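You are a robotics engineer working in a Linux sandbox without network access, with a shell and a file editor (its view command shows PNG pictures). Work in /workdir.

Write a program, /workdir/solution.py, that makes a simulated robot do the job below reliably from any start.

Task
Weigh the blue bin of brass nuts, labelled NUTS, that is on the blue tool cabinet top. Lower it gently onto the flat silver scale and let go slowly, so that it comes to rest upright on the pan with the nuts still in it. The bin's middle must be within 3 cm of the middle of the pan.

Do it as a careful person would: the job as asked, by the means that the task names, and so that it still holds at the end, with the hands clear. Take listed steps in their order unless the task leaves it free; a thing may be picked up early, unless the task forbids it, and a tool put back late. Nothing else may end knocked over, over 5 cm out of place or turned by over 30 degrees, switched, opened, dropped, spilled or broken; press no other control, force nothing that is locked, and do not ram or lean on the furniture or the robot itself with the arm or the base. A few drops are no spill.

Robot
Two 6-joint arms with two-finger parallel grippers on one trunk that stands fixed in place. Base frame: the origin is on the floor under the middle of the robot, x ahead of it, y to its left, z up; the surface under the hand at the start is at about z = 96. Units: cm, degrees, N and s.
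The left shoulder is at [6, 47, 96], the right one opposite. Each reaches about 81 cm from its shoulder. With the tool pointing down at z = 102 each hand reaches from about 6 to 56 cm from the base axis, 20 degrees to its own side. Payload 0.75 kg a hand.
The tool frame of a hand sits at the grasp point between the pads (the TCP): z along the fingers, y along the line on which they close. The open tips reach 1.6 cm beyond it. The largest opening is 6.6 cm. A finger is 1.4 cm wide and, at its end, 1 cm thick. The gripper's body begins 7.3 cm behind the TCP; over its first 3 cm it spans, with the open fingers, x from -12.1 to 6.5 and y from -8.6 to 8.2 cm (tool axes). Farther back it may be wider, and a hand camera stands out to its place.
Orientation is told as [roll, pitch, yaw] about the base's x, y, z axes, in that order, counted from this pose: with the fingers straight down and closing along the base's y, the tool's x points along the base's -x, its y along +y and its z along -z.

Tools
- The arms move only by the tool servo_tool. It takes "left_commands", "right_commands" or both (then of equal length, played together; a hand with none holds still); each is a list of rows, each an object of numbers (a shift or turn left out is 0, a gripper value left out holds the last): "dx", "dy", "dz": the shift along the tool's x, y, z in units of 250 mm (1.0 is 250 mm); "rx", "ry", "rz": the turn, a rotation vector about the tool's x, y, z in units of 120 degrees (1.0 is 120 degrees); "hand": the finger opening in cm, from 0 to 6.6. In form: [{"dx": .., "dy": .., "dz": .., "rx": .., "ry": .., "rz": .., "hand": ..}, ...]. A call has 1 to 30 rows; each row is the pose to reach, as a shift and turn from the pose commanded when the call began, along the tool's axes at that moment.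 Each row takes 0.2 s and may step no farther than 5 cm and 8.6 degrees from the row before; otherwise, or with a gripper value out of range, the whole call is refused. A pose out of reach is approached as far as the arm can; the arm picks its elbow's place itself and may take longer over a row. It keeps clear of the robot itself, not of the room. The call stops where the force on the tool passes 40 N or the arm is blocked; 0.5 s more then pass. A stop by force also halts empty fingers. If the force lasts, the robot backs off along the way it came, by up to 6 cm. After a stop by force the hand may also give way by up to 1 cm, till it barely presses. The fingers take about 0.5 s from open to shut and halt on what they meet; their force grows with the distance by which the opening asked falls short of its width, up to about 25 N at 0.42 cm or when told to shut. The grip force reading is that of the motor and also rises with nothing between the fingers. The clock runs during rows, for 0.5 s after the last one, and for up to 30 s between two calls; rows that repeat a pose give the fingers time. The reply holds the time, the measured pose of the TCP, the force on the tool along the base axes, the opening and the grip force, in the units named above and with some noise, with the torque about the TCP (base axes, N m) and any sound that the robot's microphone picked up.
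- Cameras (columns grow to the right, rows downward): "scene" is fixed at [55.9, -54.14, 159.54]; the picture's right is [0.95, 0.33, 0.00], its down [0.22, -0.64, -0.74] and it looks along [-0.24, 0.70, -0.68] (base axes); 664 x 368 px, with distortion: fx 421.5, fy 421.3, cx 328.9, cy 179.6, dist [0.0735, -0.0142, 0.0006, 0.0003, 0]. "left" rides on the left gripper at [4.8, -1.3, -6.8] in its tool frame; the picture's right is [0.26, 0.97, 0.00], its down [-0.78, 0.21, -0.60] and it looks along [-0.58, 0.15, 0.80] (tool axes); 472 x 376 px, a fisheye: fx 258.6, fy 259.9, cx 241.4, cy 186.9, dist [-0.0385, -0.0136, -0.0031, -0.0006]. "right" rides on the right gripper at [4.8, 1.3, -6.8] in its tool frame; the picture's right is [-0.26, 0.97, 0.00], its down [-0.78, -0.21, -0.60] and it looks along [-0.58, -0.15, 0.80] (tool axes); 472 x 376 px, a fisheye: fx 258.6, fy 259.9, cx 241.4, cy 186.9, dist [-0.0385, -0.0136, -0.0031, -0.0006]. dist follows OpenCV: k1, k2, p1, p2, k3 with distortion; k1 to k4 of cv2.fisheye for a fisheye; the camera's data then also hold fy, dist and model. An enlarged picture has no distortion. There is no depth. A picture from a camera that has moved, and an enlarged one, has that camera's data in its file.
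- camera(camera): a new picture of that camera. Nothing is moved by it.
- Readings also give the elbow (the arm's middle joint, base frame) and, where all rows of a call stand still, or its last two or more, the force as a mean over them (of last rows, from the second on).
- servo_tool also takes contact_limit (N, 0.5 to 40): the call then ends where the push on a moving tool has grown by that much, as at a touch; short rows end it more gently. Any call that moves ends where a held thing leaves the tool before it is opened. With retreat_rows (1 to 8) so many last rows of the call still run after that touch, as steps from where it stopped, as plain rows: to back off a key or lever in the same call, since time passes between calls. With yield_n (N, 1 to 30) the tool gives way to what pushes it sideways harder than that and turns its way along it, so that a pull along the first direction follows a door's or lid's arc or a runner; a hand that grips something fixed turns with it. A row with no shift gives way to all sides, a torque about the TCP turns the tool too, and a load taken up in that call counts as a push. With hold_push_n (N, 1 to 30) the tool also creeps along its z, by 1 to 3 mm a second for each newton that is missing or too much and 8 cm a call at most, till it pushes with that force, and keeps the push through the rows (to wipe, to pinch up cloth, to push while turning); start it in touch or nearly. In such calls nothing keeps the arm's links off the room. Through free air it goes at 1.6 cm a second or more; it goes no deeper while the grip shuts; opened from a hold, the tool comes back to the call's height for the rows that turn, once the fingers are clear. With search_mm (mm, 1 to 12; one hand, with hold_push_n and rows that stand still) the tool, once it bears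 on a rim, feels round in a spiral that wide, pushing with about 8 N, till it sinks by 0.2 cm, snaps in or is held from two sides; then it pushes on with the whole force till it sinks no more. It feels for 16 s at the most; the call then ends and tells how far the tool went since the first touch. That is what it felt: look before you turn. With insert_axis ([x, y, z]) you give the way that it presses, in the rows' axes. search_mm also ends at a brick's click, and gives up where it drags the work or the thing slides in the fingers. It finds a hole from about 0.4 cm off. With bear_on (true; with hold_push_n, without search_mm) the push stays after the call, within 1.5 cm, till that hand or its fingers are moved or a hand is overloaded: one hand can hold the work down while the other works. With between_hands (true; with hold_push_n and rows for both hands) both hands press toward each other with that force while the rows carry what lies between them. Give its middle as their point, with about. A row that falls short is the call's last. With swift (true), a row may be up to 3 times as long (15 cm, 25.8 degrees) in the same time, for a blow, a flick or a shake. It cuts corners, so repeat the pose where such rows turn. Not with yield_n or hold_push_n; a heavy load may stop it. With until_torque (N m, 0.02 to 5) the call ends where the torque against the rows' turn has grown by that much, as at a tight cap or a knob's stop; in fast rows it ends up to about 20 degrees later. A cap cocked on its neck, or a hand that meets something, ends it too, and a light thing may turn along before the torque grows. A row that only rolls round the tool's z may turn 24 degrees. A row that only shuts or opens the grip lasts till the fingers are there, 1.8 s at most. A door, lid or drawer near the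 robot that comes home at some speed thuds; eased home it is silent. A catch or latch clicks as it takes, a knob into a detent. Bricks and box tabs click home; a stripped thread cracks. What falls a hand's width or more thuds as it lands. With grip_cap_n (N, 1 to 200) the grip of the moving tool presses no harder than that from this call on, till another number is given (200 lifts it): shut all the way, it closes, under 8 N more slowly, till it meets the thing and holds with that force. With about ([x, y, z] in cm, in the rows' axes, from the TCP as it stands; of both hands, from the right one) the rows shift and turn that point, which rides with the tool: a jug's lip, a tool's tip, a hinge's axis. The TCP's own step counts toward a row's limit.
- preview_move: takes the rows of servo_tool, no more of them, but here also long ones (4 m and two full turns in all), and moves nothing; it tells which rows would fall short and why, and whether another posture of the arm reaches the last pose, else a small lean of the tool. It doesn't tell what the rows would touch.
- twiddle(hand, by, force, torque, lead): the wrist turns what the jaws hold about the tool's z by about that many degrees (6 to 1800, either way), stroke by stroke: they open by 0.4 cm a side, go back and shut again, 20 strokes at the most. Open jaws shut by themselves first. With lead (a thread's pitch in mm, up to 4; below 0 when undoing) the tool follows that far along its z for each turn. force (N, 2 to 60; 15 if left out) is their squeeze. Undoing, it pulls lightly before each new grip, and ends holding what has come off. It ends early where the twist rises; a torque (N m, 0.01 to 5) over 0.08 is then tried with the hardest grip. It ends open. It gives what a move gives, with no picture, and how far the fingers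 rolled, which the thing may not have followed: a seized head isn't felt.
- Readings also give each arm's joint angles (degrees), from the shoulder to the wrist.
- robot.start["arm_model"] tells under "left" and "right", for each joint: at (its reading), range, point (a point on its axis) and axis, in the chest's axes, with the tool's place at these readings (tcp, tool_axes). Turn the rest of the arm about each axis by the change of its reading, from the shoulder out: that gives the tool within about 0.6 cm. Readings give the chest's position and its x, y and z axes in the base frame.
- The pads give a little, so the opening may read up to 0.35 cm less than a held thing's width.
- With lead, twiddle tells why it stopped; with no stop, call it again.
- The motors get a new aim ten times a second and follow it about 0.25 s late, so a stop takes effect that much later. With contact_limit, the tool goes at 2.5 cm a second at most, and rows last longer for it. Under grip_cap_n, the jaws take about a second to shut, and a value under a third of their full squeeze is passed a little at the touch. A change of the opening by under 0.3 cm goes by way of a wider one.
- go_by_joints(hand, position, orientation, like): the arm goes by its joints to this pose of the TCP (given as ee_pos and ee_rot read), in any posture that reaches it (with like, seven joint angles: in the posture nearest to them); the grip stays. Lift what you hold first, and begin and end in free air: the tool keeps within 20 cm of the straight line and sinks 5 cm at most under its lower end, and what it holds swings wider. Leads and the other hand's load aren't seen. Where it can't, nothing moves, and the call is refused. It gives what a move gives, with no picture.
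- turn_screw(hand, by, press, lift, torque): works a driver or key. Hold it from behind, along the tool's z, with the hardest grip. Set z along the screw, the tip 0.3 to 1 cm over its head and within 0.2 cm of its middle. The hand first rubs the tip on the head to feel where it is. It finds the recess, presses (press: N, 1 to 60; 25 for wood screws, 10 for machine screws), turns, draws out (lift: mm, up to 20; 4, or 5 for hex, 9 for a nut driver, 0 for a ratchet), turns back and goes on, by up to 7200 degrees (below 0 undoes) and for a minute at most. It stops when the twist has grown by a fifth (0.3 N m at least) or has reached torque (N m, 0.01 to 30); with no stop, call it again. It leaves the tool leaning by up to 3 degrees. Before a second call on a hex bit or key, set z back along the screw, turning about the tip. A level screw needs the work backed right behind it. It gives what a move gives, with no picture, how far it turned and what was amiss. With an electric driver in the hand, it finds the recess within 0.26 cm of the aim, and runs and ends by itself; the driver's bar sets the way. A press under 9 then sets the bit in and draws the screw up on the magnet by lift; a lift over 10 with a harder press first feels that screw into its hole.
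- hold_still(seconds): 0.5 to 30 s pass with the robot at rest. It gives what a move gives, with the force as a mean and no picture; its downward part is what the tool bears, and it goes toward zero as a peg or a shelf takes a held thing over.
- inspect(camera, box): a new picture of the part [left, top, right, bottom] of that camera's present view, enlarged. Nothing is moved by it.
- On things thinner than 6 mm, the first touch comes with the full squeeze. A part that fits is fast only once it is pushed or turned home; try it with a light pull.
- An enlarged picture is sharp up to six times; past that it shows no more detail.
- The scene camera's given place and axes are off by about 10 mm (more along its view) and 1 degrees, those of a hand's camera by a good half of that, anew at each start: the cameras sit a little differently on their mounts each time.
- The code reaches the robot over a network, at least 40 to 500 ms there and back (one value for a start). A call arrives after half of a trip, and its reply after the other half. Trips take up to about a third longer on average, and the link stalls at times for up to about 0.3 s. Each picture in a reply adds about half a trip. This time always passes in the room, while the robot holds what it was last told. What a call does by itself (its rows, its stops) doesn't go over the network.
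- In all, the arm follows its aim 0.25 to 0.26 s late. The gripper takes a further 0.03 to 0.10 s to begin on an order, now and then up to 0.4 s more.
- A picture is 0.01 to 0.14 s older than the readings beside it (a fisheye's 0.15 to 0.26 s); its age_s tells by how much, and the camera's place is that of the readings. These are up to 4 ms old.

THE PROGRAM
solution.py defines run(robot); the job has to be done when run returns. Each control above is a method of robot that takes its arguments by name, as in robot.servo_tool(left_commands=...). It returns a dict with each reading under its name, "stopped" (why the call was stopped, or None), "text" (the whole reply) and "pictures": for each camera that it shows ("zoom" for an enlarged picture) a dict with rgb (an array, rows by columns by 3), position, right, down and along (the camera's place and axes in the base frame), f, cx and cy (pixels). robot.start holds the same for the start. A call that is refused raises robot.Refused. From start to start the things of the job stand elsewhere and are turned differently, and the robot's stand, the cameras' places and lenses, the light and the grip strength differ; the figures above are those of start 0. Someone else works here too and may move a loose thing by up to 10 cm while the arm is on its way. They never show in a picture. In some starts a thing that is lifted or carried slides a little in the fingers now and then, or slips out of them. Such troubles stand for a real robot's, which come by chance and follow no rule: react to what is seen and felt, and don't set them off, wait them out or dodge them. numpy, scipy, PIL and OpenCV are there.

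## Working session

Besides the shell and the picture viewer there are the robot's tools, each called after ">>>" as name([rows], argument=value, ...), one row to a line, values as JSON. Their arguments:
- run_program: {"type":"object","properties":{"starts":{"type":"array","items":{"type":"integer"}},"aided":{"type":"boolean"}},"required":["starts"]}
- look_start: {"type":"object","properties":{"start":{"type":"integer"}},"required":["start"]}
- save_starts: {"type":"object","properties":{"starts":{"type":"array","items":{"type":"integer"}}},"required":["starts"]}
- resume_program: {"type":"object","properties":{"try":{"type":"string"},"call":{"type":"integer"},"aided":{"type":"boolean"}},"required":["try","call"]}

Start 0 reads:
time: 0.0
left_ee_pos: [27.22, 10.14, 114.69]
left_ee_rot: [0.7, 0.3, 0.0]
left_force: [-0.4, 0.4, -0.9]
left_ft_torque: [-0.02, -0.02, 0.02]
left_width: 6.63
left_finger_force: 0.0
left_joint angles: [60.1, 19.0, 0.0, 46.9, 0.0, 114.8, 60.0]
left_elbow: [13.45, 33.6, 122.79]
right_ee_pos: [26.63, -11.39, 114.73]
right_ee_rot: [-0.4, 0.5, 0.1]
right_force: [0.5, 0.9, 0.0]
right_ft_torque: [-0.03, 0.02, 0.04]
right_width: 6.59
right_finger_force: 0.0
right_joint angles: [59.8, 15.2, 0.0, 52.7, 0.2, 112.8, 59.8]
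right_elbow: [12.77, -35.39, 123.45]
chest position: [-0.01, 0.0, 95.99]
chest axes: [[1.0, 0.0, 0.0], [0.0, 1.0, 0.0], [0.0, 0.0, 1.0]]
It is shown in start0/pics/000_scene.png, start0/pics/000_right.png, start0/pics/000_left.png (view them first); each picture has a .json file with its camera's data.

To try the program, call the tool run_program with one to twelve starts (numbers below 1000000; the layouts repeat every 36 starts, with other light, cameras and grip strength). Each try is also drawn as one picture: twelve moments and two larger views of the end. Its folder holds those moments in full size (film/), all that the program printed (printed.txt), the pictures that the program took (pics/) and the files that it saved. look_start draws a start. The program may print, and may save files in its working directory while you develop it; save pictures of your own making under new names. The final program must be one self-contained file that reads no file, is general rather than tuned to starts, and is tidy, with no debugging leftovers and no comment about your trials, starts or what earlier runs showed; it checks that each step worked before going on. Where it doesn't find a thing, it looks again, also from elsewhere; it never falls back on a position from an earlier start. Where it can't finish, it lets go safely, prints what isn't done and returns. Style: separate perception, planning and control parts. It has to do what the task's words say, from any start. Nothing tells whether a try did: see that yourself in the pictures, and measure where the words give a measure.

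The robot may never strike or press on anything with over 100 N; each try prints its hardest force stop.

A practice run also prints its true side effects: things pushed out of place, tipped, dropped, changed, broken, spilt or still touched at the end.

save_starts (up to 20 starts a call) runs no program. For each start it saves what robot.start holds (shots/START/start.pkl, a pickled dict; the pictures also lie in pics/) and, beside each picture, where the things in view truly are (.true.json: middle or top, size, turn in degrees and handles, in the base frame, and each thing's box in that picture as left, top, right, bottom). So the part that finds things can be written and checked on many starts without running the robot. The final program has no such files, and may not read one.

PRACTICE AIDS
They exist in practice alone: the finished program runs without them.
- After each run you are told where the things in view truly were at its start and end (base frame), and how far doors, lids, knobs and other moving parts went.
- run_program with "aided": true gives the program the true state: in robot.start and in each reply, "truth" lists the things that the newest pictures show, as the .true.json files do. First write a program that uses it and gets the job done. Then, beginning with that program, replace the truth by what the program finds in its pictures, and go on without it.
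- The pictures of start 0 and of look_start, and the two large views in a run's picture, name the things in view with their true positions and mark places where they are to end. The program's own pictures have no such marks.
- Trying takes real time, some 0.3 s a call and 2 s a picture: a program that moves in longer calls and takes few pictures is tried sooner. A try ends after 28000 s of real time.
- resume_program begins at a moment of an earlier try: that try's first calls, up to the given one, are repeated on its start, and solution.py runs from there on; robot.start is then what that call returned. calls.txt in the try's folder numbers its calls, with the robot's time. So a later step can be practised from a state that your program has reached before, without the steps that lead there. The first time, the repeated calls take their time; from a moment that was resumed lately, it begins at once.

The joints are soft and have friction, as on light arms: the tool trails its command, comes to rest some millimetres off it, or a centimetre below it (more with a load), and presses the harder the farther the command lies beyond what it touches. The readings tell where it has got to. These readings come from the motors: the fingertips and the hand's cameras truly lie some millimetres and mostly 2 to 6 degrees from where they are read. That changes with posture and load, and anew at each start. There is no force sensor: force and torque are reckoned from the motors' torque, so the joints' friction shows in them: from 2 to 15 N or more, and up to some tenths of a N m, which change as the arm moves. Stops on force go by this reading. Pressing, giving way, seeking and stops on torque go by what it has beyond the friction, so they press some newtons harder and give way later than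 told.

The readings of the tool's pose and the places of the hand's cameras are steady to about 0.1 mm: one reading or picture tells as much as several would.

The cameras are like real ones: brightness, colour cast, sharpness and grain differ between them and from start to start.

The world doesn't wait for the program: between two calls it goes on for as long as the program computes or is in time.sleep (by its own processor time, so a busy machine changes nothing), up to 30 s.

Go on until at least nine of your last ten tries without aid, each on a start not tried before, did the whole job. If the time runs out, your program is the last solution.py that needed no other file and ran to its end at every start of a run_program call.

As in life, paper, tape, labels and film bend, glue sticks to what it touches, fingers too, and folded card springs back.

```bash
cd /workdir; ls -laR . | head -50; for f in start0/pics/*.json; do echo $f; cat $f; echo; done; nproc; python3 -c "import cv2, scipy, numpy; print(cv2.__version__, scipy.__version__, numpy.__version__)"; pip list 2>/dev/null
```

```text
.:
total 16
drwxr-xr-x  4 agent agent 4096 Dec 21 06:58 .
drwxr-xr-x 22 root  root  4096 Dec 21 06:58 ..
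drwxr-xr-x  2 agent agent 4096 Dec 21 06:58 pics
drwxr-xr-x  3 agent agent 4096 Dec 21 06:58 start0

./pics:
total 8
drwxr-xr-x 2 agent agent 4096 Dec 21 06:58 .
drwxr-xr-x 4 agent agent 4096 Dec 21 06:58 ..

./start0:
total 12
drwxr-xr-x 3 agent agent 4096 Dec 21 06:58 .
drwxr-xr-x 4 agent agent 4096 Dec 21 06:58 ..
drwxr-xr-x 2 agent agent 4096 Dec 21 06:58 pics

./start0/pics:
total 788
drwxr-xr-x 2 agent agent   4096 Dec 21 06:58 .
drwxr-xr-x 3 agent agent   4096 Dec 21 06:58 ..
-rw-r--r-- 1 agent agent    273 Jan  1  1970 000_left.json
-rw-r--r-- 1 agent agent 238350 Jan  1  1970 000_left.png
-rw-r--r-- 1 agent agent    275 Jan  1  1970 000_right.json
-rw-r--r-- 1 agent agent 225639 Jan  1  1970 000_right.png
-rw-r--r-- 1 agent agent    270 Jan  1  1970 000_scene.json
-rw-r--r-- 1 agent agent 315013 Jan  1  1970 000_scene.png
start0/pics/000_left.json
{"position": [22.49, 8.85, 121.5], "right": [-0.2559, 0.9666, 0.0137], "down": [0.7791, 0.1979, 0.5948], "along": [0.5723, 0.1629, -0.8037], "f": 258.6, "cx": 241.4, "cy": 186.9, "fy": 259.9, "dist": [-0.0385, -0.0136, -0.0031, -0.0006], "model": "fisheye", "age_s": 0.204}
start0/pics/000_right.json
{"position": [21.99, -10.18, 121.65], "right": [0.2539, 0.9672, -0.009], "down": [0.781, -0.1995, 0.5919], "along": [0.5706, -0.1573, -0.806], "f": 258.6, "cx": 241.4, "cy": 186.9, "fy": 259.9, "dist": [-0.0385, -0.0136, -0.0031, -0.0006], "model": "fisheye", "age_s": 0.224}
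start0/pics/000_scene.json
{"position": [55.9, -54.14, 159.54], "right": [0.9453, 0.3263, 0.0], "down": [0.221, -0.6403, -0.7356], "along": [-0.24, 0.6953, -0.6774], "f": 421.5, "cx": 328.9, "cy": 179.6, "fy": 421.3, "dist": [0.0735, -0.0142, 0.0006, 0.0003, 0], "model": "radial", "age_s": 0.044}
2
4.12.0 1.16.1 2.3.5
```

View /workdir/start0/pics/000_scene.png

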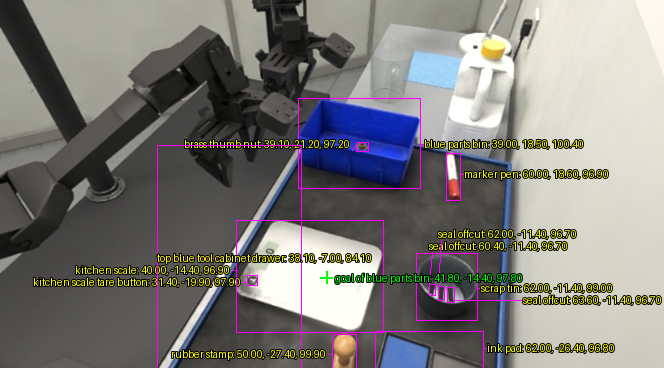

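View /workdir/start0/pics/000_right.png

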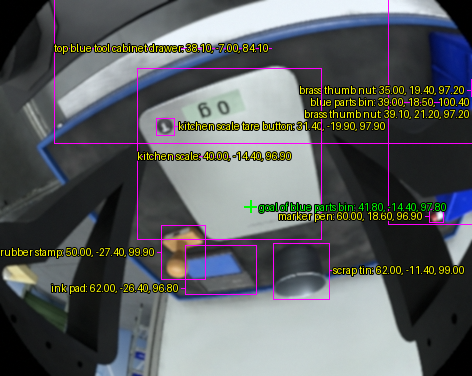

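View /workdir/start0/pics/000_left.png

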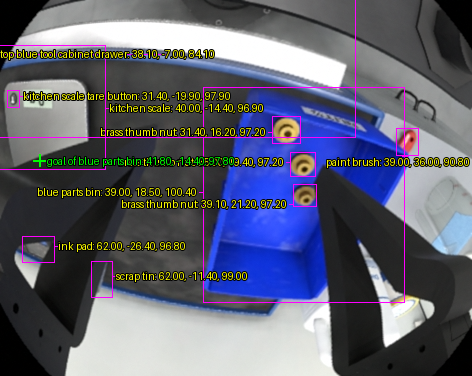

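>>> save_starts(starts=[0,1,2,3,4,5,6,7,8,9,10,11,12,13,14,15,16,17,18,19])

```text
shots/0: start.pkl, pics/000_scene.true.json, pics/000_right.true.json, pics/000_left.true.json
shots/1: start.pkl, pics/000_scene.true.json, pics/000_right.true.json, pics/000_left.true.json
shots/2: start.pkl, pics/000_scene.true.json, pics/000_right.true.json, pics/000_left.true.json
shots/3: start.pkl, pics/000_scene.true.json, pics/000_right.true.json, pics/000_left.true.json
shots/4: start.pkl, pics/000_scene.true.json, pics/000_right.true.json, pics/000_left.true.json
shots/5: start.pkl, pics/000_scene.true.json, pics/000_right.true.json, pics/000_left.true.json
shots/6: start.pkl, pics/000_scene.true.json, pics/000_right.true.json, pics/000_left.true.json
shots/7: start.pkl, pics/000_scene.true.json, pics/000_right.true.json, pics/000_left.true.json
shots/8: start.pkl, pics/000_scene.true.json, pics/000_right.true.json, pics/000_left.true.json
shots/9: start.pkl, pics/000_scene.true.json, pics/000_right.true.json, pics/000_left.true.json
shots/10: start.pkl, pics/000_scene.true.json, pics/000_right.true.json, pics/000_left.true.json
shots/11: start.pkl, pics/000_scene.true.json, pics/000_right.true.json, pics/000_left.true.json
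shots/12: start.pkl, pics/000_scene.true.json, pics/000_right.true.json, pics/000_left.true.json
shots/13: start.pkl, pics/000_scene.true.json, pics/000_right.true.json, pics/000_left.true.json
shots/14: start.pkl, pics/000_scene.true.json, pics/000_right.true.json, pics/000_left.true.json
shots/15: start.pkl, pics/000_scene.true.json, pics/000_right.true.json, pics/000_left.true.json
shots/16: start.pkl, pics/000_scene.true.json, pics/000_right.true.json, pics/000_left.true.json
shots/17: start.pkl, pics/000_scene.true.json, pics/000_right.true.json, pics/000_left.true.json
shots/18: start.pkl, pics/000_scene.true.json, pics/000_right.true.json, pics/000_left.true.json
shots/19: start.pkl, pics/000_scene.true.json, pics/000_right.true.json, pics/000_left.true.json
```

```bash
cd /workdir; ls -R shots/0; cat shots/0/pics/000_scene.true.json; echo; python3 -c "
import pickle,pprint
s=pickle.load(open('shots/0/start.pkl','rb'))
for k,v in s.items():
    if k=='pictures':
        for c,p in v.items(): print(c,{a:(b.shape if hasattr(b,'shape') and b.size>10 else b) for a,b in p.items()})
    else: print(k, ':', v)
"
```

```text
shots/0:
pics
start.pkl

shots/0/pics:
000_left.json
000_left.png
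000_left.true.json
000_right.json
000_right.png
000_right.true.json
000_scene.json
000_scene.png
000_scene.true.json
{"time_s": 0.0, "things": [{"name": "blue parts bin", "centre": [39.0, 18.5, 100.4], "size": [15.0, 23.5, 8.8], "yaw": -90.0, "tilt": 0, "foot_top_z": [96.0, 104.8], "box": [298, 98, 420, 188]}, {"name": "kitchen scale pan", "top": [41.8, -14.4, 97.8], "size": [14.6, 14.0], "yaw": -90.0}, {"name": "brass thumb nut", "centre": [31.4, 16.2, 97.2], "size": [2.8, 2.8, 1.6], "yaw": -80.0, "tilt": 0, "foot_top_z": [96.4, 98.0]}, {"name": "kitchen scale tare button", "centre": [31.4, -19.9, 97.9], "handles": [[31.4, -19.9, 98.1]], "moves": "slides", "axis": [0.0, 0.0, -1.0], "now": -0.0, "shut_open": [0.0, 0.2], "box": [247, 275, 257, 285]}, {"name": "brass thumb nut", "centre": [35.0, 19.4, 97.2], "size": [2.8, 2.8, 1.6], "yaw": -85.0, "tilt": 0, "foot_top_z": [96.4, 98.0]}, {"name": "kitchen scale", "centre": [40.0, -14.4, 96.9], "size": [17.0, 22.0, 1.8], "yaw": -90.0, "tilt": 0, "foot_top_z": [96.0, 97.8], "box": [236, 220, 383, 332]}, {"name": "brass thumb nut", "centre": [39.1, 21.2, 97.2], "size": [2.8, 2.8, 1.6], "yaw": -96.0, "tilt": 0, "foot_top_z": [96.4, 98.0], "box": [356, 142, 368, 151]}, {"name": "top blue tool cabinet drawer", "centre": [38.1, -7.0, 84.1], "handles": [[22.8, -7.0, 91.2]], "moves": "slides", "axis": [-1.0, 0.0, 0.0], "now": 0.0, "shut_open": [0.0, 37.5], "box": [157, 145, 301, 372]}, {"name": "rubber stamp", "centre": [50.0, -27.4, 99.9], "size": [6.2, 3.2, 7.8], "yaw": -80.0, "tilt": 0, "foot_top_z": [96.0, 103.8], "handles": [[50.0, -27.4, 102.1]], "box": [332, 334, 356, 370]}, {"name": "paint brush", "centre": [39.0, 36.0, 90.8], "size": [22.0, 5.1, 1.7], "yaw": -10.0, "tilt": 0, "foot_top_z": [90.0, 91.7], "handles": [[32.7, 37.1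, 90.8]]}, {"name": "seal offcut", "centre": [60.4, -11.4, 96.7], "size": [3.0, 0.8, 0.7], "yaw": -90.0, "tilt": 0, "foot_top_z": [96.4, 97.1], "box": [429, 284, 435, 295]}, {"name": "marker pen", "centre": [60.0, 18.6, 96.9], "size": [13.5, 2.0, 1.8], "yaw": -78.0, "tilt": 0, "foot_top_z": [96.0, 97.8], "box": [446, 153, 460, 200]}, {"name": "scrap tin", "centre": [62.0, -11.4, 99.0], "size": [9.0, 8.8, 6.0], "yaw": -90.0, "tilt": 0, "foot_top_z": [96.0, 102.0], "box": [416, 253, 477, 320]}, {"name": "seal offcut", "centre": [62.0, -11.4, 96.7], "size": [3.4, 0.8, 0.7], "yaw": -84.0, "tilt": 0, "foot_top_z": [96.4, 97.1], "box": [438, 286, 444, 300]}, {"name": "seal offcut", "centre": [63.6, -11.4, 96.7], "size": [3.8, 0.8, 0.7], "yaw": -78.0, "tilt": 0, "foot_top_z": [96.4, 97.1], "box": [447, 287, 454, 302]}, {"name": "ink pad", "centre": [62.0, -26.4, 96.8], "size": [11.0, 14.4, 1.6], "yaw": -90.0, "tilt": 0, "foot_top_z": [96.0, 97.6], "box": [375, 331, 483, 371]}]}
stopped : None
text : time: 0.0
left_ee_pos: [27.22, 10.14, 114.69]
left_ee_rot: [0.7, 0.3, 0.0]
left_force: [-0.4, 0.4, -0.9]
left_ft_torque: [-0.02, -0.02, 0.02]
left_width: 6.63
left_finger_force: 0.0
left_joint angles: [60.1, 19.0, 0.0, 46.9, 0.0, 114.8, 60.0]
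left_elbow: [13.45, 33.6, 122.79]
right_ee_pos: [26.63, -11.39, 114.73]
right_ee_rot: [-0.4, 0.5, 0.1]
right_force: [0.5, 0.9, 0.0]
right_ft_torque: [-0.03, 0.02, 0.04]
right_width: 6.59
right_finger_force: 0.0
right_joint angles: [59.8, 15.2, 0.0, 52.7, 0.2, 112.8, 59.8]
right_elbow: [12.77, -35.39, 123.45]
chest position: [-0.01, 0.0, 95.99]
chest axes: [[1.0, 0.0, 0.0], [0.0, 1.0, 0.0], [0.0, 0.0, 1.0]]
time : 0.0
left_ee_pos : [27.22, 10.14, 114.69]
left_ee_rot : [0.7, 0.3, 0.0]
left_force : [-0.4, 0.4, -0.9]
left_ft_torque : [-0.02, -0.02, 0.02]
left_width : 6.63
left_finger_force : 0.0
left_joint angles : [60.1, 19.0, 0.0, 46.9, 0.0, 114.8, 60.0]
left_elbow : [13.45, 33.6, 122.79]
right_ee_pos : [26.63, -11.39, 114.73]
right_ee_rot : [-0.4, 0.5, 0.1]
right_force : [0.5, 0.9, 0.0]
right_ft_torque : [-0.03, 0.02, 0.04]
right_width : 6.59
right_finger_force : 0.0
right_joint angles : [59.8, 15.2, 0.0, 52.7, 0.2, 112.8, 59.8]
right_elbow : [12.77, -35.39, 123.45]
chest position : [-0.01, 0.0, 95.99]
chest axes : [[1.0, 0.0, 0.0], [0.0, 1.0, 0.0], [0.0, 0.0, 1.0]]
scene {'position': array([ 55.9 , -54.14, 159.54]), 'right': array([0.9453, 0.3263, 0.    ]), 'down': array([ 0.221 , -0.6403, -0.7356]), 'along': array([-0.24  ,  0.6953, -0.6774]), 'f': 421.5, 'cx': 328.9, 'cy': 179.6, 'fy': 421.3, 'dist': array([ 0.0735, -0.0142,  0.0006,  0.0003,  0.    ]), 'model': 'radial', 'age_s': 0.044, 'rgb': (368, 664, 3)}
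right {'position': array([ 21.99, -10.18, 121.65]), 'right': array([ 0.2539,  0.9672, -0.009 ]), 'down': array([ 0.781 , -0.1995,  0.5919]), 'along': array([ 0.5706, -0.1573, -0.806 ]), 'f': 258.6, 'cx': 241.4, 'cy': 186.9, 'fy': 259.9, 'dist': array([-0.0385, -0.0136, -0.0031, -0.0006]), 'model': 'fisheye', 'age_s': 0.224, 'rgb': (376, 472, 3)}
left {'position': array([ 22.49,   8.85, 121.5 ]), 'right': array([-0.2559,  0.9666,  0.0137]), 'down': array([0.7791, 0.1979, 0.5948]), 'along': array([ 0.5723,  0.1629, -0.8037]), 'f': 258.6, 'cx': 241.4, 'cy': 186.9, 'fy': 259.9, 'dist': array([-0.0385, -0.0136, -0.0031, -0.0006]), 'model': 'fisheye', 'age_s': 0.204, 'rgb': (376, 472, 3)}
arm_model : {'left': {'at': [60.08, 19.02, 0.0, 46.93, -0.01, 114.82, 59.99], 'range': [[-175.0, 175.0], [-104.0, 70.0], [0.0, 0.0], [2.0, 178.0], [-175.0, 175.0], [-105.0, 126.0], [-175.0, 175.0]], 'point': [[6.0, 47.0, -4.81], [6.0, 47.0, 0.0], [6.0, 47.0, 0.0], [13.69, 33.65, 26.42], [22.8, 17.82, 34.57], [27.35, 9.91, 38.65], [27.28, 10.03, 28.18]], 'axis': [[0.0, 0.0, -1.0], [0.8667, 0.4989, 0.0], [0.0, 0.0, 0.0], [0.8667, 0.4989, 0.0], [-0.4555, 0.7914, -0.4076], [0.8666, 0.4989, 0.0002], [0.0065, -0.0116, 0.9999]], 'slides': [False, False, False, False, False, False, False], 'tcp': [27.23, 10.14, 18.68], 'tool_axes': [[-1.0, 0.0006, 0.0057], [0.0007, 0.9999, 0.0116], [-0.0057, 0.0116, -0.9999]]}, 'right': {'at': [59.82, 15.17, 0.0, 52.66, 0.23, 112.81, 59.78], 'range': [[-175.0, 175.0], [-104.0, 70.0], [0.0, 0.0], [2.0, 178.0], [-175.0, 175.0], [-105.0, 126.0], [-175.0, 175.0]], 'point': [[6.0, -47.0, -4.81], [6.0, -47.0, 0.0], [6.0, -47.0, 0.0], [12.84, -35.25, 27.4], [22.15, -19.23, 34.94], [26.8, -11.23, 38.72], [26.71, -11.31, 28.24]], 'axis': [[0.0, 0.0, 1.0], [-0.8644, 0.5027, 0.0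], [0.0, 0.0, 0.0], [-0.8644, 0.5027, 0.0], [0.4656, 0.8005, 0.3773], [-0.8652, 0.5014, 0.0038], [-0.0089, -0.0078, -0.9999]], 'slides': [False, False, False, False, False, False, False], 'tcp': [26.63, -11.39, 18.74], 'tool_axes': [[-1.0, -0.0015, 0.0081], [-0.0015, 1.0, -0.0078], [-0.0081, -0.0078, -0.9999]]}}
```

>>> save_starts(starts=[20,21,22,23,24,25,26,27,28,29,30,31,32,33,34,35])

```text
shots/20: start.pkl, pics/000_scene.true.json, pics/000_right.true.json, pics/000_left.true.json
shots/21: start.pkl, pics/000_scene.true.json, pics/000_right.true.json, pics/000_left.true.json
shots/22: start.pkl, pics/000_scene.true.json, pics/000_right.true.json, pics/000_left.true.json
shots/23: start.pkl, pics/000_scene.true.json, pics/000_right.true.json, pics/000_left.true.json
shots/24: start.pkl, pics/000_scene.true.json, pics/000_right.true.json, pics/000_left.true.json
shots/25: start.pkl, pics/000_scene.true.json, pics/000_right.true.json, pics/000_left.true.json
shots/26: start.pkl, pics/000_scene.true.json, pics/000_right.true.json, pics/000_left.true.json
shots/27: start.pkl, pics/000_scene.true.json, pics/000_right.true.json, pics/000_left.true.json
shots/28: start.pkl, pics/000_scene.true.json, pics/000_right.true.json, pics/000_left.true.json
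shots/29: start.pkl, pics/000_scene.true.json, pics/000_right.true.json, pics/000_left.true.json
shots/30: start.pkl, pics/000_scene.true.json, pics/000_right.true.json, pics/000_left.true.json
shots/31: start.pkl, pics/000_scene.true.json, pics/000_right.true.json, pics/000_left.true.json
shots/32: start.pkl, pics/000_scene.true.json, pics/000_right.true.json, pics/000_left.true.json
shots/33: start.pkl, pics/000_scene.true.json, pics/000_right.true.json, pics/000_left.true.json
shots/34: start.pkl, pics/000_scene.true.json, pics/000_right.true.json, pics/000_left.true.json
shots/35: start.pkl, pics/000_scene.true.json, pics/000_right.true.json, pics/000_left.true.json
```

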